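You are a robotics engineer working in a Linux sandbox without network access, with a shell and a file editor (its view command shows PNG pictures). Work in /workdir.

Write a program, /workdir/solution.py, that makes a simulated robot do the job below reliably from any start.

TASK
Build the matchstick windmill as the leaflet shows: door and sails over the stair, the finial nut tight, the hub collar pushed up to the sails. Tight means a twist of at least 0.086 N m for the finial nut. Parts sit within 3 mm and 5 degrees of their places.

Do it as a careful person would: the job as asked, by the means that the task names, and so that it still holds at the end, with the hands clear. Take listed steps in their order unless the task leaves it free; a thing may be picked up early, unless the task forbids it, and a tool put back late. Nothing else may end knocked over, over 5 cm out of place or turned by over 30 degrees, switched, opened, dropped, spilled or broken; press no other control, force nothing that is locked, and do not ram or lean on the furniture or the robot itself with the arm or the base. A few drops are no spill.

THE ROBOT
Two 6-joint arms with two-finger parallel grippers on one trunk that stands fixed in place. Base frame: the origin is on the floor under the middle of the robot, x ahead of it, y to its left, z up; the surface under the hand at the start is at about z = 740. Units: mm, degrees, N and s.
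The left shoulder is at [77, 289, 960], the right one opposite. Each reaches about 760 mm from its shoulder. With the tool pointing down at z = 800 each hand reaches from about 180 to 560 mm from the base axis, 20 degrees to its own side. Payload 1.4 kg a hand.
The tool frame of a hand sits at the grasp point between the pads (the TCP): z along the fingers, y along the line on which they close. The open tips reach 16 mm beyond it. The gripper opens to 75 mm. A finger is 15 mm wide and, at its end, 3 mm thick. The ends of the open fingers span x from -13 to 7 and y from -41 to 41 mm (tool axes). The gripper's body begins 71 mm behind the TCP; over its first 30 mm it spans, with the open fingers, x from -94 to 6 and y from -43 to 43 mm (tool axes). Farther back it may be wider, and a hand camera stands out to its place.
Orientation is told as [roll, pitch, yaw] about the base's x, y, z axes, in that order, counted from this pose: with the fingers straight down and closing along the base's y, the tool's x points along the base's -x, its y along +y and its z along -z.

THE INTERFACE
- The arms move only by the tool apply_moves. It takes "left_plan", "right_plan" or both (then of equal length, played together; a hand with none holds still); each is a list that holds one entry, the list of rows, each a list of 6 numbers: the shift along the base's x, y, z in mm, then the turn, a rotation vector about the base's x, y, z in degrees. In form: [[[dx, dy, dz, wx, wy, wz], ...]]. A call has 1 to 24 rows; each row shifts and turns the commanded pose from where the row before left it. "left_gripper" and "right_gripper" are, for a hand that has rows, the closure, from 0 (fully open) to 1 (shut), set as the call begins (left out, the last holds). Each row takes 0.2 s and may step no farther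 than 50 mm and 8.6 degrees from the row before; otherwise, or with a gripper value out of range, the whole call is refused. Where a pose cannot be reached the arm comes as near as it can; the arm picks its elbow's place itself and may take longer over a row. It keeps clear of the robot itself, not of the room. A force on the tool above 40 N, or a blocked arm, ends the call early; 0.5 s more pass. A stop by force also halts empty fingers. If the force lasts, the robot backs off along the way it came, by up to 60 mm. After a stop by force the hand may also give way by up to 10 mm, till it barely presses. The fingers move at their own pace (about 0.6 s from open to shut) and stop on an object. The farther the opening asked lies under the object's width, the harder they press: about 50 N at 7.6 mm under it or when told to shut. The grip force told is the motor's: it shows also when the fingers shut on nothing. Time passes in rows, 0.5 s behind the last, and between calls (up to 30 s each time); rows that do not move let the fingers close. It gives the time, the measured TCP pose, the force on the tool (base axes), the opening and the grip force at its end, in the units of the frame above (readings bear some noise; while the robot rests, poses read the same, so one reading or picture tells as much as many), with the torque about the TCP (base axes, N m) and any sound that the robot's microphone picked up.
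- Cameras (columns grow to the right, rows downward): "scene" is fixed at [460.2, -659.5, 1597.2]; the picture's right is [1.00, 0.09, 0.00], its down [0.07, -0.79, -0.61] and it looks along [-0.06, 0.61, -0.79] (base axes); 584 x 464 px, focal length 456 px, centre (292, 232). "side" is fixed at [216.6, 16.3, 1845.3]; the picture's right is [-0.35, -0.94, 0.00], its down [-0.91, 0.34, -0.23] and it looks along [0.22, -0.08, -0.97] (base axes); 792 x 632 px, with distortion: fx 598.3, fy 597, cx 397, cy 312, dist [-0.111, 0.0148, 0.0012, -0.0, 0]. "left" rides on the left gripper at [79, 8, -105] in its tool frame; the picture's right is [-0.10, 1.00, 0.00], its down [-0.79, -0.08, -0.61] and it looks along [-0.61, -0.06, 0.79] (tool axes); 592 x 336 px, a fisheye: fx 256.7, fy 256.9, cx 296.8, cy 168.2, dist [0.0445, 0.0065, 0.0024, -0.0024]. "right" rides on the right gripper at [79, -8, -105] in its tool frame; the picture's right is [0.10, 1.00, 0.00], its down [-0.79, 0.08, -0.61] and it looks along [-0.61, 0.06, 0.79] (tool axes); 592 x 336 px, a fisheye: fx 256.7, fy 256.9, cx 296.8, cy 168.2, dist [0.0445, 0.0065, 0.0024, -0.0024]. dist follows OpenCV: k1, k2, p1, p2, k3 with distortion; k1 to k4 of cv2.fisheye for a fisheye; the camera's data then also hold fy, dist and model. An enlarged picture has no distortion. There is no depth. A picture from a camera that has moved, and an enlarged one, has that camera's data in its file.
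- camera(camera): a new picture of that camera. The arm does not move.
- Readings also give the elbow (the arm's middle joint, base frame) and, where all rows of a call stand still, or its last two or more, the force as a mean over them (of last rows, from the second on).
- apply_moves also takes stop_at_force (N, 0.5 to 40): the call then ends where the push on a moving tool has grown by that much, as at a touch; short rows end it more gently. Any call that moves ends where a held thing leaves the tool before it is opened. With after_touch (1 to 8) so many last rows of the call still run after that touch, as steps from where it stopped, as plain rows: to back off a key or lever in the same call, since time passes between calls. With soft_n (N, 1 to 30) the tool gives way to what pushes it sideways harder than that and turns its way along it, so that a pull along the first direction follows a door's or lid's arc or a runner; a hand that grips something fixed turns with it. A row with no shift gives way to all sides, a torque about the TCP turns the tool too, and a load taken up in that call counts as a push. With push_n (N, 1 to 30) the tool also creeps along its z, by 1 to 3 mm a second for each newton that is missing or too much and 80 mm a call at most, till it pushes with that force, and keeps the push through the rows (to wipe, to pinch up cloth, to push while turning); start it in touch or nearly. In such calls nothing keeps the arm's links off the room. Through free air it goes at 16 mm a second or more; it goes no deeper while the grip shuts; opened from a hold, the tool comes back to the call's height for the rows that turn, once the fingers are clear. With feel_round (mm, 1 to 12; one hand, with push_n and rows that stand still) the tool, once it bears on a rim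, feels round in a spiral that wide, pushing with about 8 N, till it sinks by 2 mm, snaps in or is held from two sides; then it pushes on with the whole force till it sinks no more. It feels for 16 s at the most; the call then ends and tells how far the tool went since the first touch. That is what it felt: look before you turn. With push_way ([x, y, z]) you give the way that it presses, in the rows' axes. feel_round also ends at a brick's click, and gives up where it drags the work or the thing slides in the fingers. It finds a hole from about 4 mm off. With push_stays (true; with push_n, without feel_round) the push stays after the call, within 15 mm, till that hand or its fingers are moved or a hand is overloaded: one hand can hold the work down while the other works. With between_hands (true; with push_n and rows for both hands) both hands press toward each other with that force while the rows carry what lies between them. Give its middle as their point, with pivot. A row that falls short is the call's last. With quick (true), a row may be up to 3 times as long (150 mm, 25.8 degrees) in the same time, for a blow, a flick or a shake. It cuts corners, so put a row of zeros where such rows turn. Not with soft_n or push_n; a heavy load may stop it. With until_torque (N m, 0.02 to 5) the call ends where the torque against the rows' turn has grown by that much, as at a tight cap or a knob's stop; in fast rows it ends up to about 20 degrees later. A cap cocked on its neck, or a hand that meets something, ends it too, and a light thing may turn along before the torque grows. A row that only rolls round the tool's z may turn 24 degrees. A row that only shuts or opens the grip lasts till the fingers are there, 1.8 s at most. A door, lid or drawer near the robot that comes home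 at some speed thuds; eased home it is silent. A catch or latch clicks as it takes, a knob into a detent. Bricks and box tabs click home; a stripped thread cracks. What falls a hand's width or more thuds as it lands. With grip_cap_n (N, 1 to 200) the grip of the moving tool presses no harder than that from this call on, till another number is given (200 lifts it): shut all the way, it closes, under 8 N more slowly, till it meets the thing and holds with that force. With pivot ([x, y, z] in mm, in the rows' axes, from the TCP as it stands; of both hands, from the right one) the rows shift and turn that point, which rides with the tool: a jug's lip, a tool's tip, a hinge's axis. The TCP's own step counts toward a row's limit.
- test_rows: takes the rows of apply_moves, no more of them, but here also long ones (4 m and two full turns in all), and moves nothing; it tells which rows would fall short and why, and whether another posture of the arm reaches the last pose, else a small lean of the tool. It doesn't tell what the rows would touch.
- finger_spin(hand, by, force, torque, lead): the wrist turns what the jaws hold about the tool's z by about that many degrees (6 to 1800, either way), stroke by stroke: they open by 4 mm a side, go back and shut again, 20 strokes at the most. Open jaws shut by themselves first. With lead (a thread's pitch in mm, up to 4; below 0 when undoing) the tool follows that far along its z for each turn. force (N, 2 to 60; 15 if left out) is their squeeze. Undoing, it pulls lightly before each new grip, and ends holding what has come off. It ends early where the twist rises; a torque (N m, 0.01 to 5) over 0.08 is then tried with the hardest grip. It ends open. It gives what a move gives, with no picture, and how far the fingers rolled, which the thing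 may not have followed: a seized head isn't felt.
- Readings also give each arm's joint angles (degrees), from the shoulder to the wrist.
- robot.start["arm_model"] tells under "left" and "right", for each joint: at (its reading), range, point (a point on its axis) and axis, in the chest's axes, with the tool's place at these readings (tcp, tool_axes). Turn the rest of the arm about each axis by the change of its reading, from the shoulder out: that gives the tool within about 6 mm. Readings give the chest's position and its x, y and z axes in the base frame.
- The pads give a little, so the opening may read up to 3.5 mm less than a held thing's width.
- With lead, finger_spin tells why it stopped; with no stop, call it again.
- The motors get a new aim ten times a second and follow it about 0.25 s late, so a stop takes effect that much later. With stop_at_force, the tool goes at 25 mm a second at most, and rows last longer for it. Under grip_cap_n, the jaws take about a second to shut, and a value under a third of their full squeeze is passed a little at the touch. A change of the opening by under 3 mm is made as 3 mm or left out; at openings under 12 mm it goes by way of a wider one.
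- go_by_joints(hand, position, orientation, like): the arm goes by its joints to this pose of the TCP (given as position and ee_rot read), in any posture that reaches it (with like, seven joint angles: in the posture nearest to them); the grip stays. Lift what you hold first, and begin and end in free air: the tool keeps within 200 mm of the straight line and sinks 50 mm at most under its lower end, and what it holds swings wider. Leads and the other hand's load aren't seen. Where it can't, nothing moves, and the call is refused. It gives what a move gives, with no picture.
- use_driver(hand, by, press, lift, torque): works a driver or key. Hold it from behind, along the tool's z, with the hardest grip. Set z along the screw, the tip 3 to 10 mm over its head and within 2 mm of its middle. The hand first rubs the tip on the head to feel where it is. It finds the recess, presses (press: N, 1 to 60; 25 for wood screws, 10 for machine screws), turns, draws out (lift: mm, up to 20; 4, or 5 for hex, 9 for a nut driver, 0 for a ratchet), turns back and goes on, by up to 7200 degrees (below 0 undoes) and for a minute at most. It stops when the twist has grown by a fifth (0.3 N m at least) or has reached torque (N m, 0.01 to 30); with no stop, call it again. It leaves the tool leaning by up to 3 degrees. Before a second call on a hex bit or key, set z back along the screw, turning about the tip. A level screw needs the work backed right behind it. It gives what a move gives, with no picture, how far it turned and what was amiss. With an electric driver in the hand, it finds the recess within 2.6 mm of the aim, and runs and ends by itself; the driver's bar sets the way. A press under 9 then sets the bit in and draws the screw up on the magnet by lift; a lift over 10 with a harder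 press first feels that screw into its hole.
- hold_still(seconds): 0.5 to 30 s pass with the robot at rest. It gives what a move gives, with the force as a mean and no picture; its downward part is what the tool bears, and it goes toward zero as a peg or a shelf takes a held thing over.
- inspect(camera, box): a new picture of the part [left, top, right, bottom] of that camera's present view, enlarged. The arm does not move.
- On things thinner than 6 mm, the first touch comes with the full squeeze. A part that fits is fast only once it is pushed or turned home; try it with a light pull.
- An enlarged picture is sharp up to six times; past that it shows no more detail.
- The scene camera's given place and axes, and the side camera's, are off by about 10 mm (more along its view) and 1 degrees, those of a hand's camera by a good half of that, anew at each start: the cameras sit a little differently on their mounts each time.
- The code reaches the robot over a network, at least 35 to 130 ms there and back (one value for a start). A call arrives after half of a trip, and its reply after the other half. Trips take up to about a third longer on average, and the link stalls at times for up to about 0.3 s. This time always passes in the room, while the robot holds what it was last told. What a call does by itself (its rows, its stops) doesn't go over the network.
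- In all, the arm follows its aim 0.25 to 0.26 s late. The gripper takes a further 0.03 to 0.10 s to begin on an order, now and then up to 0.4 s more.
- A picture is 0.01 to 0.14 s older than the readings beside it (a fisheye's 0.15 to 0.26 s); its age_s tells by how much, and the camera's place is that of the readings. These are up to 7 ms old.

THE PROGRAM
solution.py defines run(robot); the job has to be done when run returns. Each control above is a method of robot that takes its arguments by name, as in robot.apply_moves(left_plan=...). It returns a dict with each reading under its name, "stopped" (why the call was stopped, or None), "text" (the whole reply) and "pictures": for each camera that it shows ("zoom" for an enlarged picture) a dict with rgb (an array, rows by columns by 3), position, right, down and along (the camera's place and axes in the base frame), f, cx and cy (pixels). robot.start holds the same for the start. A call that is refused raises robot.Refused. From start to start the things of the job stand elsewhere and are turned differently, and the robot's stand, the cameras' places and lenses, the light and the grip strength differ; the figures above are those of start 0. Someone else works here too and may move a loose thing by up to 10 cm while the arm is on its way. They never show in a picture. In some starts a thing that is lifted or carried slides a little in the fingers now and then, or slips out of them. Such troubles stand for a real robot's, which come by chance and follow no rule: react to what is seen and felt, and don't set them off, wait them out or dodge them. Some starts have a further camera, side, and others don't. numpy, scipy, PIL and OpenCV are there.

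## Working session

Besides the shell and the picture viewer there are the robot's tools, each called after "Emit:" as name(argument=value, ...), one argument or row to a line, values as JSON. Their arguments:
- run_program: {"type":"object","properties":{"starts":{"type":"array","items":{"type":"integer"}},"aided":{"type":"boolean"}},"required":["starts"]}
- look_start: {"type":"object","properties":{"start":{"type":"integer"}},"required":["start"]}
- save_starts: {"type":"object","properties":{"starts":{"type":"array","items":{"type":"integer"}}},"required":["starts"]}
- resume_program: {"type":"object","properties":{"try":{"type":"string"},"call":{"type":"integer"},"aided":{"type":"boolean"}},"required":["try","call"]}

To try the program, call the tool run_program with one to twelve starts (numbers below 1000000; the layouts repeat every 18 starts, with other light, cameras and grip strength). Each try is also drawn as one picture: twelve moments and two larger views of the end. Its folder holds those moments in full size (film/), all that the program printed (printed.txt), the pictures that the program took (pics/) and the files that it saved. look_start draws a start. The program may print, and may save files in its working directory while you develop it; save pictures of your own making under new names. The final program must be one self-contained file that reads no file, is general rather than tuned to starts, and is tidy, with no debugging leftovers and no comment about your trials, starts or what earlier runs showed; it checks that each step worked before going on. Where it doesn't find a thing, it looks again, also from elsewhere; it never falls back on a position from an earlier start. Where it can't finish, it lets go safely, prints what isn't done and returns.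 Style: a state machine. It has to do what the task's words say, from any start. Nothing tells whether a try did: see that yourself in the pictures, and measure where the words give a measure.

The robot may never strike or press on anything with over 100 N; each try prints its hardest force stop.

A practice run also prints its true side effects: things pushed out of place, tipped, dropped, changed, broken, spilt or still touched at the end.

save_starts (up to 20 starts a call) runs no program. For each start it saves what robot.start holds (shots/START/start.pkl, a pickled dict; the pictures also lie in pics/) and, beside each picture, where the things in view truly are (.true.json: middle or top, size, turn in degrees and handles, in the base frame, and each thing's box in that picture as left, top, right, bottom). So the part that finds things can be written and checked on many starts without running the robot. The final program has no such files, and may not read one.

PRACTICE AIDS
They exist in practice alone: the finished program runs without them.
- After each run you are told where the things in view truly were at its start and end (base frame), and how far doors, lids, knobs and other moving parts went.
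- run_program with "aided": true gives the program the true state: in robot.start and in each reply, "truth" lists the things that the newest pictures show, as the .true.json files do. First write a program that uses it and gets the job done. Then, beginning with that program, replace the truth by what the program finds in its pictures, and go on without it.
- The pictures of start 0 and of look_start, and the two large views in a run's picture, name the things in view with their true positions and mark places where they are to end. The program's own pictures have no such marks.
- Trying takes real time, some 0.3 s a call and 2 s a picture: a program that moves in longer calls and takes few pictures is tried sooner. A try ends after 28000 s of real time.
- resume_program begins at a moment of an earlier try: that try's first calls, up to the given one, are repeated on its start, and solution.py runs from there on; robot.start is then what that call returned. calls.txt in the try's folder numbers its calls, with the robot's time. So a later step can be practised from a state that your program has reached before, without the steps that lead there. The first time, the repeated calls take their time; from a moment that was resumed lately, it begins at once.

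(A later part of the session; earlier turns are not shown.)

```bash
cd /workdir && cat src/n_job.py src/l_work.py
```

```text
from m_screw import *

# ----------------------------------------------------------------------------
# The job, as a state machine: each state does one step and gives the next state
# ----------------------------------------------------------------------------

SETBACKS_ALLOWED = 12   # for each part
CARRIES_ALLOWED = 16    # for each part


class Job:
    def __init__(self, robot):
        self.scene = Scene(robot)
        self.parts = self.scene.parts = make_parts(self.scene.ground)
        self.finder = Finder(self.scene)
        self.worker = Screwer(self.scene, self.finder)
        named = {part.name: part for part in self.parts}
        self.roof, self.nut, self.collar = named["roof"], named["finial nut"], named["hub collar"]
        self.tower = self.parts[self.parts.index(named["door tier"]):self.parts.index(self.roof)]
        self.part, self.move = None, None
        self.done, self.twists = set(), 0
        self.setbacks, self.carries = collections.Counter(), collections.Counter()

    def run(self, state=None):
        state = state or self.choose
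        while state:
            note('state', self, state)  #dev
            try:
                state = state()
            except (Trouble, self.scene.robot.Refused) as trouble:
                print(f"setback: {trouble}")
                note('trouble', trouble)  #dev
                self.setbacks[self.part] += 1
                if state == self.give_up:
                    break
                state = self.recover if self.setbacks[self.part] <= SETBACKS_ALLOWED else self.give_up
        self.report()

    def choose(self):
        """Picks the first step that is not done."""
        if any(hand.load for hand in self.scene.hands):
            return self.plan
        if "calibrate" not in self.done:
            return self.calibrate
        if "survey" not in self.done:
            return self.survey
        for self.part in self.parts:
            if not self.part.built:
                return self.locate
            if self.part is self.nut and "tighten" not in self.done:
                return self.tighten
            if self.part is self.nut and "straighten" not in self.done:
                return self.review
        return self.finish if "inspect" in self.done else self.inspect

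    def calibrate(self):
        for hand in self.scene.hands:
            if len(hand.model.sightings) < 3:
                self.scene.calibrate(hand)
            self.scene.park(hand)
        self.done.add("calibrate")
        return self.choose

    def survey(self):
        for swing in (0, 40 * DEG):
            if any(part.pose is None and part.holder is None for part in self.parts):
                self.finder.survey(swing)
        self.scene.keep_out = [self.scene.surroundings]
        self.done.add("survey")
        return self.choose

    def locate(self):
        """Finds the next part: on its seat, if it may have got there, or else on the table."""
        part = self.part
        if part.handled and (part.pose is None or part.is_at_seat(part.pose)):
            self.worker.face_seat(part)
            if self.worker.check_seat(part, self.scene.hands[0]) is None:
                part.forget()
            elif part.is_seated():
                return self.accept
            elif part.is_caught():
                return self.nudge if part.level else self.press_home
        if part.pose is None:
            self.finder.search(part)
        self.finder.examine(part)
        return self.make_room

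    def make_room(self):
        """Turns to a neighbour first, if that is in the way."""
        self.part = Planner(self.scene, self.part).hindrance() or self.part
        self.finder.examine(self.part)
        return self.plan

    def plan(self):
        """Plans the next carry: toward the seat, or aside for a part whose turn has not come."""
        planner = Planner(self.scene, self.part)
        self.move = planner.to_seat() if self.part is self.scene.next_part() else planner.to_mat()
        note('plan', planner, self.move)  #dev
        if not self.move.hand.load:
            return self.take
        return self.present if self.move.final else self.set_down

    def take(self):
        self.carries[self.part] += 1
        if self.carries[self.part] > CARRIES_ALLOWED:
            return self.give_up
        self.worker.take(self.part, self.move)
        return self.plan

    def set_down(self):
        self.worker.set_down(self.move)
        return self.choose

    def present(self):
        hand = self.move.hand
        meant = self.worker.present(self.move)
        mm, degrees = self.part.apart(meant, hand.load.pose)
        return self.join if mm < 3 and degrees < 8 else self.plan

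    def join(self):
        hand, worker = self.move.hand, self.worker
        push = worker.start_thread if self.part is self.nut else worker.slide_on if self.part.level else worker.press_down
        if not any(worker.enter(hand, 0.4 * (attempt > 2)) and push(hand) for attempt in range(8)):
            raise Trouble(f"the {self.part.name} does not go on")
        return self.let_go

    def let_go(self):
        part, hand = self.part, self.move.hand
        self.worker.let_go(hand, self.move.leave_opening)
        self.worker.check_seat(part, hand)
        if part.level and part.is_caught() and not part.is_seated():
            return self.nudge
        return self.accept

    def accept(self):
        if not self.part.is_seated():
            raise Trouble(f"the {self.part.name} is not seen on its seat")
        self.part.built = True
        return self.choose

    def press_home(self):
        """Grips an upright part again that has stayed short of its seat, and presses it down."""
        part = self.part
        self.move = Planner(self.scene, part).in_place([part.goal() @ inv(part.pose)])
        self.worker.come_to_seat(part, self.move)
        self.worker.grip(part, self.move, part.pose @ self.move.grasp.tool)
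        self.worker.press_down(self.move.hand)
        return self.let_go

    def nudge(self):
        """Pushes a level part home that is already on its guide."""
        part = self.part
        motions = [part.goal(share * part.miss(part.pose)[0] - PUSH_GAP) @ inv(part.pose) for share in (0.5, 0)]
        self.move = Planner(self.scene, part, grasps=part.pushes()).in_place(motions)
        self.worker.come_to_seat(part, self.move)
        self.worker.nudge(part, self.move)
        return self.accept

    def tighten(self):
        self.worker.screw_down(self.nut)
        self.done.add("tighten")
        return self.choose

    def review(self):
        """Looks the mill over; notes the parts that have come off it, and whether the tower is twisted."""
        self.worker.face_mill()
        missing = self.worker.survey_mill(self.scene.hands)
        for part in reversed(missing):
            if not any(other.built and other.parent is part for other in self.parts):
                part.forget()
        if not self.nut.built:
            self.done -= {"tighten", "straighten"}
        if "tighten" in self.done and not missing and self.twists < 5 and self.worker.next_twist(self.tower, 1.5):
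            return self.straighten
        self.done |= {"straighten"} if "tighten" in self.done else set()
        return self.choose

    def straighten(self):
        self.twists += 1
        self.worker.straighten(self.tower, self.roof)
        return self.review

    def inspect(self):
        """Looks the finished mill over, and checks once more that the collar is up to the sails."""
        if self.review() == self.straighten:
            return self.straighten
        if all(part.built for part in self.parts):
            collar = self.collar
            self.worker.face_seat(collar)
            collar.built = self.worker.check_seat(collar, self.scene.hands[0]) is not None and collar.is_seated()
            if not collar.built:
                raise Trouble("the hub collar is not seen up against the sails")
            self.done.add("inspect")
        return self.choose

    def recover(self):
        """Gets the hands clear after a setback; if they keep coming, frees the hands and looks the mill over."""
        scene = self.scene
        if self.move:
            self.move.part.shunned.append((self.move.hand, self.move.grasp))
            self.move = None
        for hand in sorted(scene.hands, key=lambda hand: hand.load is not None):
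            with contextlib.suppress(Trouble):
                self.worker.get_clear(hand)
        holder = next((hand for hand in scene.hands if hand.load), None)
        if holder:
            with contextlib.suppress(NoWay):
                scene.park(scene.other(holder))
        if self.setbacks[self.part] % 3 or not self.parts[0].built:
            return self.choose
        if holder:
            self.worker.set_down(Planner(scene, holder.load.part).to_mat())
        return self.review

    def give_up(self):
        for hand in self.scene.hands:
            self.worker.get_clear(hand)
            if hand.load:
                self.worker.set_down(Planner(self.scene, hand.load.part).to_mat())
        return self.finish

    def finish(self):
        for hand in self.scene.hands:
            self.scene.park(hand)

    def report(self):
        undone = [f"the {part.name} is not on" for part in self.parts if not part.built]
        undone += ["the finial nut is not tight"] * ("tighten" not in self.done)
        print("not done: " + "; ".join(undone) if undone else "the windmill is built")


def run(robot):
    Job(robot).run()
from k_find import *

# ----------------------------------------------------------------------------
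# Handling: taking a part, setting it down, and joining it to the mill
# ----------------------------------------------------------------------------

GRIP_FORCE = 25.0
BLOCKED = 7.0           # how far the fingers may miss a grasp without something being in their way
SEATED = 0.9            # how far a part may fall short of its seat
# How far, between two looks, the ground may move, the tower's top, a part on it (upright or level) and a held part.
GROUND_PLAY, TOWER_PLAY = spread([0.5, 0.5, 0.1], [0.1, 0.1, 0.5]), spread([1, 1, 0.4], [1, 1, 2])
SEAT_PLAY = {False: spread(0.3, [0.7, 0.7, 1.5]), True: spread([1.5, 0.6, 0.6], 1.5)}
GRIP_PLAY = spread([1, 0.25, 1], [0.7, 2, 0.7])


class Fitter:
    """Takes parts and puts them together."""

    def __init__(self, scene, finder):
        self.scene, self.finder = scene, finder

    def reach_in(self, hand, tool):
        """Goes from the stand-off to a grasp: first into line, then along the fingers."""
        near = tool @ shift(0, 0, -20)
        nearer = tool @ shift(0, 0, -4)
        hand.follow(hand.joints_along(np.vstack([straight(hand.tool, near, 6), straight(near, nearer, 4),
                                                 straight(nearer, tool, 1.1)])))
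        if 2.5 < norm(gap(hand.tool, tool)[:3]) < BLOCKED:
            hand.glide(tool, 2)

    def close_on(self, hand, part, width, force=GRIP_FORCE):
        hand.squeeze(force)
        note('closed', hand.opening, width)  #dev
        if not max(width - 4.5, 0.8) < hand.opening < width + 1.2:
            raise Trouble(f"the fingers have not closed on the {part.name} as they should")

    def grip(self, part, move, tool):
        """Goes in from the stand-off and closes the fingers on a part."""
        hand = move.hand
        self.reach_in(hand, tool)
        missed = gap(np.eye(4), inv(hand.tool) @ tool)
        note('missed', missed)  #dev
        if norm(missed[:3]) > BLOCKED:
            hand.back_off(BACK_OFF - norm(missed[:3]))
            raise Trouble(f"something keeps the fingers from the {part.name}")
        self.close_on(hand, part, move.grasp.width)
        hand.load = Load(part, move.grasp, small_motion(missed * [1, 0, 1, 0, 1, 0]) @ inv(move.grasp.tool))
        part.holder, part.sighting, part.in_holder, part.handled = None, None, False, True

    def take(self, part, move):
        """Grips a part and lifts it."""
        scene, hand = self.scene, move.hand
        skew = inv(part.pose) @ move.source
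        scene.park(scene.other(hand))
        scene.travel(hand, move.source @ move.grasp.tool @ shift(0, 0, -BACK_OFF), move.pick_opening)
        self.finder.confirm(hand, part)
        self.grip(part, move, part.pose @ skew @ move.grasp.tool)
        hand.glide(part.lift(part.pose) @ hand.tool)
        part.pose = hand.tool @ hand.load.pose
        self.check_load(hand)

    def come_to_seat(self, part, move):
        """Stands off a part that is on its way to its seat, with the other camera watching."""
        scene, hand = self.scene, move.hand
        scene.park(scene.other(hand))
        scene.travel(hand, part.pose @ move.grasp.tool @ shift(0, 0, -BACK_OFF), move.pick_opening)
        points = apply(np.array([part.goal(), part.pose]), part.skin.samples[:10]).reshape(-1, 3)
        scene.watch(scene.other(hand), points, [part, part.parent], [part.goal() @ move.grasp.tool])
        if self.check_seat(part, hand) is None:
            raise Missing(part)

    def check_load(self, hand):
        """Refines how a part sits in the hand, if the hand's own camera shows it well enough."""
        part = hand.load.part
        centre = apply(hand.tool @ hand.load.pose, part.shape.centre)
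        with contextlib.suppress(Unseen):
            self.finder.sight_load(hand, [self.scene.look(hand, centre, part.shape.radius + 25)])

    def let_go(self, hand, opening):
        hand.grip(opening)
        hand.load = None
        hand.back_off(BACK_OFF)

    def set_down(self, move):
        """Leaves the held part on the mat."""
        hand, part = move.hand, move.hand.load.part
        self.scene.travel(hand, shift(LIFT * Z) @ move.target @ inv(hand.load.pose))
        self.check_load(hand)
        hand.glide(shift(8 * Z) @ move.target @ inv(hand.load.pose))
        hand.glide(shift(-1.5 * Z) @ move.target @ inv(hand.load.pose), 3)
        part.pose = self.finder.settle(part, (hand.tool @ hand.load.pose)[None])[0][0]
        self.let_go(hand, move.leave_opening)
        with contextlib.suppress(Elsewhere, Missing):
            self.finder.confirm(hand, part)

    def get_clear(self, hand):
        """Takes a hand away from what it touches; it keeps a part unless that is caught on its seat."""
        hand.reset()
        if hand.load and hand.opening < max(hand.load.grasp.width - 6, 0.8):
            hand.load.part.pose = hand.tool @ hand.load.pose
            hand.load.part.forget()
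            hand.load = None
        if hand.load and not hand.load.part.is_caught():
            part, at = hand.load.part, hand.tool @ hand.load.pose
            if part.is_at_seat(at) or apply(at, part.shape.corners)[:, 2].min() < MAT_HEIGHT + 20:
                hand.glide(part.lift(at) @ hand.tool, 3)
            return
        if hand.reply[f"{hand.name}_grasp_force"] > 3:
            hand.grip(hand.opening + 12)
        hand.load = None
        backs = np.array([0, 12, 24, 36])
        rooms = self.scene.room(hand, hand.tool @ shift(np.outer(-backs, Z)), enough=12)
        if rooms.argmax():
            hand.back_off(backs[rooms.argmax()])

    # Joining

    def views_of_joint(self, hand, part, at=None, strained=False):
        at = hand.tool @ hand.load.pose if at is None else at
        middle = (apply(at, part.shape.centre) + apply(part.goal(), part.mouth)) / 2
        radius = max(part.shape.radius + 25, 55)
        return [self.scene.look(hand, middle, radius, strained), self.scene.look(self.scene.other(hand), middle, radius)]

    def disturbances(self, part, pushed):
        """The ways in which the tower may have given way, likeliest first, each with a handicap."""
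        scene, height = self.scene, part.parent.centre[2]
        yield np.eye(4), 0
        for share in (0.5, 1) if part.level and pushed > 2 else ():
            yield scene.lean(share * pushed * part.way, height), 0.01
        for angle in (-6, 6, -12, 12, -18) if part.parent is not scene.ground else ():
            yield scene.twist(angle * DEG), 0.1

    def guess_joint(self, part, at, motion, view, reach, hand):
        """Guesses, by body, at a part, its parent, what else is on that, and the hand that holds it."""
        parent = part.parent
        play = (GROUND_PLAY if parent is self.scene.ground else TOWER_PLAY) * (reach / 2.5) ** 2
        guesses = {parent: Guess(parent.shape, motion @ parent.pose, play)}
        for other in self.scene.built_on(parent):
            guesses[other] = Guess(other.shape, motion @ other.pose, SEAT_PLAY[other.level], guesses[parent])
        if hand:
            guesses[hand] = Guess(hand.gripper().shape, view.tool, spread(0.25, 0.1), view)
            guesses[part] = Guess(part.shape, at, oriented(GRIP_PLAY, view.tool), guesses[hand])
        else:
            guesses[part] = Guess(part.shape, motion @ at, spread(1.5, 3), guesses[parent])
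        return guesses

    def share_of_mill(self, part, fits):
        """How well a part's parent, and what is on that, are seen."""
        own = [fits[body] for body in [part.parent, *self.scene.built_on(part.parent)]]
        return np.average([fit.share for fit in own], weights=[fit.expected + 1e-6 for fit in own])

    def fit_joint(self, part, at, views, reach, hand=None, pushed=0.0):
        """Fits a part together with the mill, however that has given way, and moves the views to match."""
        scene, tries = self.scene, []
        for motion, handicap in self.disturbances(part, pushed):
            if tries and max(tries)[0] > (0.55 if handicap > 0.05 else 0.8):
                break
            own = [copy.copy(view) for view in views]
            guesses = self.guess_joint(part, at, motion, own[0], reach, hand)
            below = [Body(body.shape, motion @ body.pose) if body in scene.parts and body.built else body
                     for body in scene.standing(guesses)]
            fits = dict(zip(guesses, fit_together(list(guesses.values()), own, below, reach)))
            tries.append((self.share_of_mill(part, fits) - handicap, len(tries), fits, own))
        *_, fits, own = max(tries)
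        views[:] = own
        note('joint', part, at, fits, views)  #dev
        return fits

    def take_over(self, part, fits, strained=False):
        """Notes the fitted poses. Under strain the mill gives way a little, so the parent's pose at rest is kept."""
        if not strained:
            self.scene.move(part.parent, fits[part.parent].pose)
        back = part.parent.pose @ inv(fits[part.parent].pose)
        for other in self.scene.built_on(part.parent):
            if fits[other].share > 0.4:
                self.scene.move(other, back @ fits[other].pose)
        self.scene.move(part, back @ fits[part].pose)

    def fit_held(self, hand, views, reaches, pushed):
        """Fits a held part at its joint, searching farther if need be; gives the fits and the views that go with them."""
        part, tries = hand.load.part, []
        for reach in reaches:
            own = list(views)
            fits = self.fit_joint(part, own[0].tool @ hand.load.centred(), own, reach, hand, pushed)
            shares = fits[part].share, self.share_of_mill(part, fits), fits[hand].share
            tries.append((sum(shares), reach, fits, own))
            if min(shares[:2]) > 0.53:
                break
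        return max(tries)[2:]

    def measure(self, hand, strained=False, thorough=False):
        """Finds the held part and the mill from both cameras; tells by how much the mill has given way."""
        part, views = hand.load.part, self.views_of_joint(hand, hand.load.part, strained=strained)
        pushed = part.miss(part.pose)[0] - part.miss(views[0].tool @ hand.load.pose)[0] if strained else 0
        fits, views = self.fit_held(hand, views, (4 if strained or thorough else 2.5, 8), pushed)
        if thorough or fits[part].share < (0.3 if strained and part.level else 0.5):
            self.finder.sight_load(hand, [copy.copy(view) for view in views], thorough)
            fits, views = self.fit_held(hand, views, (2.5,), pushed)
        if fits[part].share < (0.3 if strained else 0.42) or self.share_of_mill(part, fits) < 0.42:
            raise Unseen(f"the {part.name} and its seat are not seen well")
        if fits[part].share > 0.5 or not strained:
            hand.load.pose = inv(views[0].tool) @ fits[part].pose
        if not strained:
            self.scene.adopt([hand, self.scene.other(hand)], views)
        given = norm(gap(part.parent.pose, fits[part.parent].pose)[:3])
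        self.take_over(part, fits, strained)
        note('measured', part, strained)  #dev
        return given

    def hold_at(self, hand, short):
        """The tool's pose that holds the part so far short of its seat."""
        return hand.load.part.goal(short) @ inv(hand.load.pose)

    def present(self, move):
        """Brings the held part before its seat and the other camera to watch, and checks how it is held."""
        scene, hand, part = self.scene, move.hand, move.hand.load.part
        meant = hand.load.pose = hand.load.pose @ inv(move.target) @ part.goal(part.halt)
        scene.park(scene.other(hand))
        scene.travel(hand, self.hold_at(hand, part.depth + HOVER))
        points = apply(np.array([part.goal(0), part.goal(part.depth + 4)]), part.skin.samples[:10])
        ends = [about(part.goal()[:3, 3], turn(Z, angle)) @ self.hold_at(hand, part.halt)
                for angle in sorted({0, part.twist / 2, part.twist}, key=abs)]
        scene.watch(scene.other(hand), points.reshape(-1, 3), [part.parent], ends + [ends[-1] @ shift(0, 0, -BACK_OFF)])
        self.measure(hand, thorough=True)
        return meant

    def enter(self, hand, scatter):
        """Aims the held part's mouth, give or take a scatter, at the tight place; tells whether it has found it."""
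        part = hand.load.part
        for hover in (4.5, 7, 9):
            hand.glide(part.skew() @ self.hold_at(hand, part.depth + hover), 3)
            if part.entered(hand.tool @ hand.load.pose) < part.gate - part.depth - 2:
                break
        self.measure(hand)
        gate = part.skew() @ part.goal(part.gate - (0.7 if part.level else 0.3))
        way = (part.skew() @ part.parent.pose)[:3, :3] @ part.way
        aside = np.cross(way, self.finder.random.normal(size=3)) * scatter
        hand.peck(apply(hand.load.pose, part.mouth), apply(gate, part.mouth) + aside, way, 4.5)
        note('peck', part.entered(hand.tool @ hand.load.pose), hand.force)  #dev
        if not part.level and 0 < part.entered(hand.tool @ hand.load.pose) < 3.5:
            hand.glide(self.hold_at(hand, part.gate - 6), 2)
        if part.entered(hand.tool @ hand.load.pose) < (-1 if part.level else 1):
            return False
        self.measure(hand, strained=True)
        note('entered', part.entered(part.pose), part.astray(part.pose))  #dev
        return part.entered(part.pose) > 1.5 or part.level and part.astray(part.pose) < 1.25

    def steering(self, part, rise):
        """The motion that lifts the front of the head by some degrees and turns it toward its place."""
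        head, engaged = part.parent, part.entered(part.pose) > 3
        yaw = np.clip(gap(head.pose, head.place())[5], -3 * DEG, 3 * DEG) * engaged
        return self.scene.twist(yaw) @ about(apply(head.pose, 25 * X), turn(Y, rise * DEG))

    def press_down(self, hand):
        """Lowers the held part until it is at its seat or goes no farther; tells whether it would stay on."""
        part, stalls = hand.load.part, 0
        short = part.miss(part.pose)[0]
        while short > SEATED + 0.6 * stalls and stalls < 3:
            hand.glide(self.hold_at(hand, -1.5 - 1.5 * stalls), 3)
            self.measure(hand, strained=True)
            before, short = short, part.miss(part.pose)[0]
            note('push', short, hand.force)  #dev
            stalls += before - short < 2
        return part.is_caught()

    def slide_on(self, hand):
        """Slides the held part along, step by step, as far as it goes easily; tells whether it would stay on."""
        part, stalls, given = hand.load.part, 0, 0
        short = part.miss(part.pose)[0]
        while short - part.halt > SEATED + 0.6 * stalls and stalls < (2 if part.is_caught() else 4):
            entered = part.entered(part.pose)
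            if stalls and entered < 0.3:
                return False
            steering = self.steering(part, part.rise + (0, -1.2, 1, 0)[stalls])
            if given > 3.5:
                hand.glide(steering @ self.hold_at(hand, short - 1), 2)
            aim = self.hold_at(hand, max(short - np.clip(entered + 4, 5.5, 9), part.halt - 0.5 - stalls))
            hand.glide(steering @ (part.skew() if entered < 3 else np.eye(4)) @ aim, 3)
            try:
                given = self.measure(hand, strained=True)
            except Unseen:
                part.pose = hand.tool @ hand.load.pose
                return entered > 2 and part.is_caught()
            before, short = short, part.miss(part.pose)[0]
            note('push', short, given, hand.force)  #dev
            stalls += before - short < 1.5
        if given > 3.5 and part.is_caught():
            hand.glide(self.steering(part, part.rise) @ self.hold_at(hand, short - 1.5), 2)
            with contextlib.suppress(Unseen):
                self.measure(hand, strained=True)
        return part.is_caught()

    def nudge(self, part, move):
        """Pushes a level part home with the finger tips. As it is not held, it finds its own way."""
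        hand, tool = move.hand, move.grasp.tool
        self.reach_in(hand, part.pose @ tool)
        for beyond in (2, 2.5, 3, 4, 4):
            touch = part.pose @ shift(PUSH_GAP * part.way) @ tool
            way = gap(touch, self.steering(part, part.rise) @ part.goal(-PUSH_GAP - beyond) @ tool)
            hand.glide(touch, 2)
            hand.glide(moved(touch, way * min(1, 10 / norm(way[:3]))), 2)
            hand.glide(shift(-(PUSH_GAP + 3) * part.way) @ hand.tool, 1.5)
            part.pose = part.goal(max(part.miss(part.pose)[0] - 10, 0))
            short = self.check_seat(part, hand)
            if short is None or short < SEATED:
                break
            hand.glide(part.pose @ tool, 3)
        hand.back_off(BACK_OFF)

    def check_seat(self, part, hand):
        """Finds from both cameras how far a part that is not held falls short of its seat; None if it is not there."""
        expected = np.clip(0 if part.pose is None else part.miss(part.pose)[0], 0, part.depth)
        views, part.built = self.views_of_joint(hand, part, part.goal(expected)), False
        fits = self.fit_joint(part, part.goal(expected), views, 3)
        if self.share_of_mill(part, fits) > 0.42 and fits[part].share < 0.7:
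            self.take_over(part, fits)
            tries = [fit_shape(part.shape, part.goal(short), spread(1.5, 3), views, self.scene.standing([part]), 3)
                     for short in np.arange(0, part.depth + 2, 4)]
            best = max(tries, key=lambda fit: fit.share)
            if best.share > fits[part].share + 0.05:
                fits = self.fit_joint(part, best.pose, views, 2)
        if min(fits[part].share, self.share_of_mill(part, fits)) < 0.42 or fits[part].count < 15:
            part.forget()
            return None
        self.scene.adopt([hand, self.scene.other(hand)], views)
        self.take_over(part, fits)
        note('seat', part, *part.miss(part.pose))  #dev
        return part.miss(part.pose)[0]

    def face_seat(self, part):
        """Puts both cameras where they see a part's seat from different sides."""
        scene, points = self.scene, apply(part.goal(), part.skin.samples[:16])
        first, second = self.finder.random.permutation(scene.hands)
        scene.park(second)
        scene.face(first, points, [part], (230, 290, 360), self.finder.random.uniform(30, 70) * DEG)
        scene.watch(second, points, [part])
```

```bash
cd /workdir && cat src/i_parts.py; sed -n 1,121p src/a_geometry.py | grep -n "^def \|^[A-Z]" ; grep -n -A8 "^def about" src/a_geometry.py; cat dev/ed.py
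```

```text
from h_scene import *

# ----------------------------------------------------------------------------
# The parts: how each can rest, how it can be held, and where it goes
# ----------------------------------------------------------------------------


def turns_about(axis, count):
    return list(pose(turn(axis, np.arange(count) * 2 * np.pi / count)))


ANYWHERE = (-200, 200)
LIFT = 34.0             # how far a part is lifted straight up
HOVER = 12.0            # how far a part waits before it meets its parent
PUSH_GAP = 4.0          # how far the finger tips wait before a part that they are going to push


class Grip:
    """Two faces that lie across y, and the turns that give the part's like pairs of faces.

    The pads should cover the faces, which span xs and zs, about the point best. The finger tips
    keep a margin inside x_room and z_room, on the sides that they point toward, and the fingers
    keep off the spans in the_way. They may open wider than the faces by any of spares.
    """

    def __init__(self, width, xs, zs, best, x_room=ANYWHERE, z_room=ANYWHERE, turns=(np.eye(4),),
                 margins=(4, 2.5), cost=0, the_way=((0, 0), (0, 0)), spares=(16, 10, 6)):
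        self.width, self.spans, self.best = width, np.array([xs, zs], float), np.array(best, float)
        self.room, self.turns, self.margins, self.cost = np.array([x_room, z_room]), turns, margins, cost
        self.the_way, self.spares = the_way, spares

    def placements(self):
        """For each way the fingers can point, the best tool poses and their costs."""
        def lattice(spans, step):
            return np.stack(np.meshgrid(*(np.arange(low + step / 2, high, step) for low, high in spans)),
                            -1).reshape(-1, 2)

        def under_finger(points):
            across, along = np.moveaxis(points, -1, 0)
            return (along < 0) & (along > -26) & (across < 6) & (across > 0.8 * along - 6.9)

        near = np.clip(self.spans, self.best[:, None] - 16, self.best[:, None] + 16)
        face, tips = lattice(near, 1.5), lattice(self.best[:, None] + [-12, 12], 1)
        obstacle = lattice(self.the_way, 0.5)
        for sign, angle in itertools.product((1, -1), range(0, 360, 10)):
            rot = aligning(Y, sign * Y) @ turn(Y, angle * DEG)
            axes = rot[::2, ::2]
            covered, blocked = (under_finger((points - tips[:, None]) @ axes) for points in (face, obstacle))
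            count = covered.sum(1) + 1e-6
            cost = 9 * np.exp(-count * 1.5 ** 2 / 60) + norm(covered @ face / count[:, None] - self.best) / 2.5
            corners = tips[:, None] + np.outer([-6.9, 6], axes[:, 0])
            inside = np.c_[corners.min(1) - self.room[:, 0], self.room[:, 1] - corners.max(1)]
            inside = inside[:, np.r_[-axes[:, 1], axes[:, 1]] > -0.1].min(1) - 100 * blocked.any(1)
            for k in {np.where(inside >= margin, cost, np.inf).argmin() for margin in self.margins}:
                if inside[k] >= min(self.margins) and count[k] * 1.5 ** 2 > 26:
                    tip = np.array([tips[k, 0], 0, tips[k, 1]])
                    yield pose(rot, tip - rot @ (0, 0, FINGER[0][0])), self.cost + cost[k]


class Grasp:
    """The tool's pose in a part's frame, the width it closes on, and how much less it is liked."""

    def __init__(self, tool, width, cost, openings):
        self.tool, self.width, self.cost, self.openings = tool, width, cost, openings


class Part(Body):
    """A part of the kit. It goes along way, over the last depth mm, to its seat on its parent.

    Its mouth has to pass a tight place on its guide gate mm before the seat, and is then turned on
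    by twist. From catch mm beyond the gate it stays on by itself. Once let go, it may fall short of
    its seat by leeway mm, which is more where a later step takes it home. A level part slides best
    if it lifts the front of its parent by rise degrees; it may be let go halt mm early, and then pushed.
    """

    def __init__(self, name, solids, symmetries, grips, parent, seat, depth, way=-Z):
        super().__init__(Shape(solids), None)
        self.name, self.symmetries, self.grips = name, symmetries, grips
        self.parent, self.seat, self.depth, self.way = parent, seat, depth, way
        self.mouth, self.gate, self.twist = way * (self.shape.corners @ way).max(), depth, 0.0
        self.level = abs(way[2]) < 0.5
        self.guide, self.catch, self.leeway, self.rise = parent, 4.5 if self.level else 2, 1.8, 0.0
        self.holder, self.least_tilt, self.halt = None, 15 * DEG, 0.0
        self.sighting, self.last_place, self.shunned = None, None, []
        self.in_holder = self.handled = self.built = False
        self.skin = Skin(self.shape)
        shares = np.bincount(self.skin.sample_materials, minlength=STEEL)[:STEEL]
        self.colour = np.argmax(shares * np.where(np.arange(STEEL) == WOOD, 0.25, 1))
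        self.showiness = self.skin.areas.mean() * np.mean(self.skin.materials < STEEL) * (2 + (self.colour != WOOD))
        self.rests = self.find_rests()
        self.ups = np.array([(rest @ s)[2, :3] for rest, _ in self.rests for s in symmetries])
        self.lookalikes = self.find_lookalikes()
        self.grasps = self.find_grasps()

    def find_rests(self):
        """The unlike ways to lie on a plane at height 0, each with the tilt that it can stand."""
        hulls = [ConvexHull(corners) for corners, material in self.shape.solids if material != DARK]
        mass = np.average([h.points.mean(0) for h in hulls], 0, [h.volume for h in hulls])
        corners, rests = np.vstack([h.points for h in hulls]), []
        for *down, offset in np.unique(ConvexHull(corners).equations.round(4), axis=0):
            rest = pose(aligning(down, -Z), (0, 0, -offset))
            rest[:2, 3] = -apply(rest, self.shape.centre)[:2]
            points, middle = apply(rest, corners), apply(rest, mass)
            foot = ConvexHull(points[points[:, 2] < 0.3, :2], qhull_options="QJ").equations
            tilt = np.arctan2(-(foot[:, :2] @ middle[:2] + foot[:, 2]).max(), middle[2])
            alike = any((s[:3, :3] @ down) @ other[2, :3] < -0.98 for s in self.symmetries for other, _ in rests)
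            if tilt > 5 * DEG and not alike:
                rests.append((rest, tilt))
        return sorted(rests, key=lambda r: -r[0][2, 2] - r[1] / 10)

    def find_lookalikes(self):
        """The turns that are no symmetries and yet leave the part looking much the same."""
        corners = max(self.shape.solids, key=lambda solid: ConvexHull(solid[0]).volume)[0]
        middles = [(corners.min(0) + corners.max(0)) / 2, self.shape.centre]
        found = [np.eye(4)]
        for axis, eighths in itertools.product((Z, X, Y), range(1, 8)):
            turns = [about(middle, turn(axis, eighths * 45 * DEG)) for middle in middles]
            offs = [np.abs(self.shape.distance(apply(turned, self.skin.samples))).mean() for turned in turns]
            turned = turns[np.argmin(offs)]
            if min(offs) < 0.085 * self.shape.radius and all(self.apart(turned, other)[1] > 20 for other in found):
                found.append(turned)
        return found[1:]

    def apart(self, a, b):
        """By how many mm and degrees two poses differ, symmetries aside."""
        cosine = (np.einsum("sij,ij->s", np.array(self.symmetries)[:, :3, :3], a[:3, :3].T @ b[:3, :3]).max() - 1) / 2
        return norm(apply(a, self.shape.centre) - apply(b, self.shape.centre)), np.arccos(np.clip(cosine, -1, 1)) / DEG

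    def tilt(self, at):
        """By how much a pose is off the nearest way to rest."""
        return np.arccos(min((self.ups @ at[2, :3]).max(), 1))

    def turned(self, poses, vectors):
        """A stack of poses, each turned about the part's middle by a rotation vector."""
        centres = apply(poses, self.shape.centre[None])[:, 0]
        rots = Rotation.from_rotvec(vectors).as_matrix() @ poses[:, :3, :3]
        return pose(rots, centres - rots @ self.shape.centre)

    def find_grasps(self):
        """All ways to put the pads on the gripping places without the hand meeting the part."""
        grasps, itself = [], [Body(self.shape, np.eye(4))]
        for grip in self.grips:
            tools, costs = (np.array(a) for a in zip(*grip.placements()))

            def fits(opening, backs, room):
                balls, ways = gripper_balls(opening), [grip.turns[0] @ tools @ shift(0, 0, -back) for back in backs]
                return np.min([clearance(apply(way, balls[:, :3]), balls[:, 3], itself, 3) for way in ways], 0) > room

            openings = [min(grip.width + spare, FULL_OPENING) for spare in grip.spares]
            opened = np.transpose([fits(opening, (0, 8, 16, 28), 0.25) for opening in openings])
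            for k in np.flatnonzero(fits(grip.width + 2.5, (0,), 0.1) & opened.any(1)):
                wide = list(itertools.compress(openings, opened[k]))
                grasps += [Grasp(turned @ tools[k], grip.width, costs[k], wide) for turned in grip.turns]
        return grasps

    def pushes(self):
        """Ways to put the finger tips before a level part: shut at the shaft's end, or else astride the shaft."""
        opening = 0.0 if self.guide is self.parent else 15.5
        face, tip = shift((self.shape.low[0] - PUSH_GAP) * X), shift(-FINGER[0][1], 0, -FINGER[0][0])
        return [Grasp(face @ rolled @ pose(tool_axes(0, lean * DEG)) @ tip, opening, 0, [opening])
                for rolled in turns_about(X, 16) for lean in (48, 58, 68)]

    def forget(self):
        if self.pose is not None:
            self.last_place = self.centre
        self.pose, self.sighting, self.in_holder, self.built = None, None, False, False

    def goal(self, short=0.0):
        """The pose that falls short of the seat by so much."""
        return self.parent.pose @ shift(-short * self.way) @ self.seat

    def place(self):
        """The pose in a mill that is built without any play."""
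        return (self.parent.place() if isinstance(self.parent, Part) else self.parent.pose) @ self.seat

    def miss(self, at):
        """How far a pose falls short of the seat, and how far its mouth lies beside the way there."""
        off = (apply(at, self.mouth) - apply(self.goal(), self.mouth)) @ self.parent.pose[:3, :3]
        return -off @ self.way, norm(np.cross(off, self.way))

    def skew(self):
        """The motion by which the guide is off its seat on the parent."""
        return np.eye(4) if self.guide is self.parent else self.guide.pose @ inv(self.guide.goal())

    def entered(self, at):
        """How far the mouth has got beyond the gate."""
        return self.gate - self.miss(inv(self.skew()) @ at)[0]

    def astray(self, at):
        """How far the mouth lies beside the guide's opening."""
        return self.miss(inv(self.skew()) @ at)[1]

    def is_caught(self):
        return self.pose is not None and self.is_at_seat(self.pose) and self.entered(self.pose) > self.catch

    def is_seated(self):
        return self.is_caught() and self.miss(self.pose)[0] < self.leeway

    def is_at_seat(self, at):
        """Whether a pose lies on the last stretch of the way to the seat."""
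        short, aside = self.miss(at) if self.guide.built else (np.inf, np.inf)
        return -6 < short < self.depth + 6 and aside < 8

    def lift(self, at):
        """The motion that takes the part from a pose into free air: off its seat, or else straight up."""
        if self.is_at_seat(at):
            return self.goal(self.depth + HOVER) @ inv(self.goal(self.miss(at)[0]))
        return shift(LIFT * Z)


def make_parts(ground):
    """The parts in the leaflet's order."""
    once, square, eighths = turns_about(Z, 1), turns_about(Z, 4), turns_about(Z, 8)[:4]

    def by_peg(z, cost):
        return Grip(16, (-8, 8), (z, z + 10), (0, z + 5), z_room=(z, 200), turns=square[:2], cost=cost)

    def by_wall(width):
        half = 0.207 * width
        return Grip(width - 2, (-half, half), (0, 30), (0, 18), (-half - 4, half + 4), (0, 200), eighths, (8,))

    def tier(name, width, band, parent, height):
        return Part(name, tier_solids(width, band), square, [by_wall(width), by_peg(30, 3)],
                    parent, shift(0, 0, height), 11)

    def sail(name, colour, seat, depth):
        blades = [end @ pose(turn(Z, 90 * DEG)) for end in turns_about(X, 2)]
        grips = [Grip(5, (21.3, 65.9), (-11.8, 11.8), (y, 0), (18, 200), (-11.8, 11.8), blades, (4,), cost)
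                 for y, cost in ((35, 0), (52, 1))]
        grips.append(Grip(23.5, (-3.5, 3.5), (-11.7, 11.7), (0, 0), (-3.5, 3.5), turns=[pose(turn(X, 90 * DEG))],
                          margins=(1.5, -0.6), cost=3))
        grips.append(Grip(23.5, (-3.5, 3.5), (2, 11.7), (0, 7), (-3.5, 3.5), turns=turns_about(X, 2),
                          margins=(-0.6,), cost=8, the_way=((-3, 3), (-2.75, 2.75)), spares=(6,)))
        part = Part(name, sail_solids(colour), [a @ b for a in turns_about(X, 2) for b in turns_about(Z, 2)],
                    grips, head, shaft.seat @ seat, depth, X)
        part.lookalikes += [shift(0, -10.6, 0), shift(0, 10.6, 0)]
        return part

    stair = Part("stair", stair_solids(), once, [Grip(24, (-4, 16), (0, 13), (7, 7), z_room=(0, 200), margins=(4, 2))],
                 ground, shift(-38, 0, 12), 7)
    door = Part("door tier", door_tier_solids(), once, [by_wall(60), by_peg(30, 3)], ground, shift(TOWER_ON_GROUND), 11)
    wide = tier("wide tier", 55, RED, door, 30)
    by_boss = Grip(49, (-10, 10), (5, 18), (0, 12), z_room=(5, 200), turns=eighths)
    gallery = Part("gallery", gallery_solids(), square, [by_boss, by_peg(18, 2)], wide, shift(0, 0, 30), 11)
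    medium = tier("medium tier", 49, BLUE, gallery, 18)
    narrow = tier("narrow tier", 44, GREEN, medium, 30)
    by_sides = Grip(40, (-30, 45), (0, 26), (2, 15), z_room=(0, 200), margins=(6,))
    by_top = Grip(15, (-7.5, 7.5), (26, 34), (0, 30), z_room=(26, 200), turns=square[1:2], margins=(1.5,), cost=5)
    by_height = Grip(26, (12, 45), (-20, 20), (22, 0), z_room=(-20, 20), turns=[pose(turn(X, 90 * DEG), (0, 0, 13))],
                     margins=(6,), cost=2, the_way=((-10, 10), (-10, 10)))
    head = Part("head", head_solids(), once, [by_sides, by_top, by_height], narrow, shift(0, 0, 30), 11)
    roof = Part("roof", roof_solids(), square,
                [Grip(44, (-22, 22), (0, 9), (0, 5), z_room=(0, 200), turns=square[:2], margins=(0.4,))],
                head, shift(0, 0, 26), 31.5)
    by_rim = Grip(17.8, (-3.5, 3.5), (0, 12), (0, 6), (-8.9, 8.9), (-1, 200), turns_about(Z, 24)[:12], (3,))
    nut = Part("finial nut", nut_solids(), turns_about(Z, 24), [by_rim], head, shift(0, 0, 48), 9.5)
    by_faces = [Grip(5, (-7.5, 26.5), (18, 46), best, z_room=(13, 200), margins=(6,), cost=cost)
                for best, cost in (((4, 31), 0), ((13, 37), 2))]
    by_edges = Grip(34, (-2.5, 2.5), (27, 39), (0, 33), (-2.5, 2.5), turns=[pose(turn(Z, 90 * DEG), (9.5, 0, 0))],
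                    margins=(-0.3,), cost=6)
    vane = Part("tail vane", vane_solids(), once, by_faces + [by_edges], head, shift(33.5, 0, 13), 13)
    by_block = Grip(16, (-16, 0), (-8, 8), (-8, 0), (-200, 0), (-8, 8), turns_about(X, 4)[:2])
    shaft = Part("wind shaft", shaft_solids(), turns_about(X, 4), [by_block], head, shift(-30, 0, 15.4), 19, X)
    red = sail("red sail", RED, shift(-19.5, 0, 0), 29.5)
    blue = sail("blue sail", BLUE, pose(turn(X, 90 * DEG), (-26.5, 0, 0)), 22.5)
    by_flats = Grip(22, (-6, 6), (-4.6, 4.6), (0, 0), (-6, 6), (-11, 11), turns_about(X, 8)[:4], (3, 2))
    collar = Part("hub collar", collar_solids(), [a @ b for a in turns_about(X, 4) for b in turns_about(Z, 2)],
                  [by_flats], head, shaft.seat @ shift(-36, 0, 0), 15.5, X)
    nut.least_tilt = vane.least_tilt = 7 * DEG
    roof.gate, vane.catch, shaft.catch, shaft.rise, collar.catch = 22.5, 5, 7.5, 1.5, 6
    nut.twist, nut.catch, nut.leeway = -70 * DEG, 1.5, 8
    shaft.leeway, red.leeway, blue.leeway, collar.leeway = 2.5, 2.5, 2.5, 1.3
    red.guide = blue.guide = collar.guide = shaft
    collar.halt = 4.0
    vane.holder, blue.holder = shift(60, -365, 0), pose(turn(X, 90 * DEG), (-100, -275, 66))
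    return [stair, door, wide, gallery, medium, narrow, head, roof, nut, vane, shaft, red, blue, collar]
18:X, Y, Z = np.eye(3)
19:DEG = np.pi / 180
20:DOWN = np.diag([-1.0, 1.0, -1.0])
23:def unit(v):
27:def norm(v):
31:def turn(axis, angle):
38:def expm(vector):
42:def rotvec(rot):
46:def pose(rot=np.eye(3), at=(0, 0, 0)):
53:def shift(*at):
57:def inv(p):
62:def apply(p, points):
67:def about(centre, rot):
72:def gap(a, b):
77:def moved(p, step):
82:def spread(mm, degrees):
87:def carrying(lever):
94:def carried(doubt, lever):
99:def oriented(doubt, at):
105:def aligning(a, b):
114:def meet_level(eyes, rays, height):
119:def tool_axes(heading, lean, roll=0.0):
67:def about(centre, rot):
68-    """The motion that turns by rot about the point centre."""
69-    return pose(rot, centre - rot @ centre)
70-
71-
72-def gap(a, b):
73-    """Shift and rotation vector that lead from pose a to pose b."""
74-    return np.r_[b[:3, 3] - a[:3, 3], rotvec(b[:3, :3] @ a[:3, :3].T)]
75-
def path(f): return '/workdir/'+f if '.' in f else '/workdir/src/'+f+'.py'
def sub(f,a,b,c=1):
    f=path(f); s=open(f).read(); assert a in s,(f,a[:60]); open(f,'w').write(s.replace(a,b,c))
def between(f,a,b,new):
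    f=path(f); s=open(f).read(); i=s.index(a); j=s.index(b,i+1) if b else len(s); open(f,'w').write(s[:i]+new+s[j:])
```

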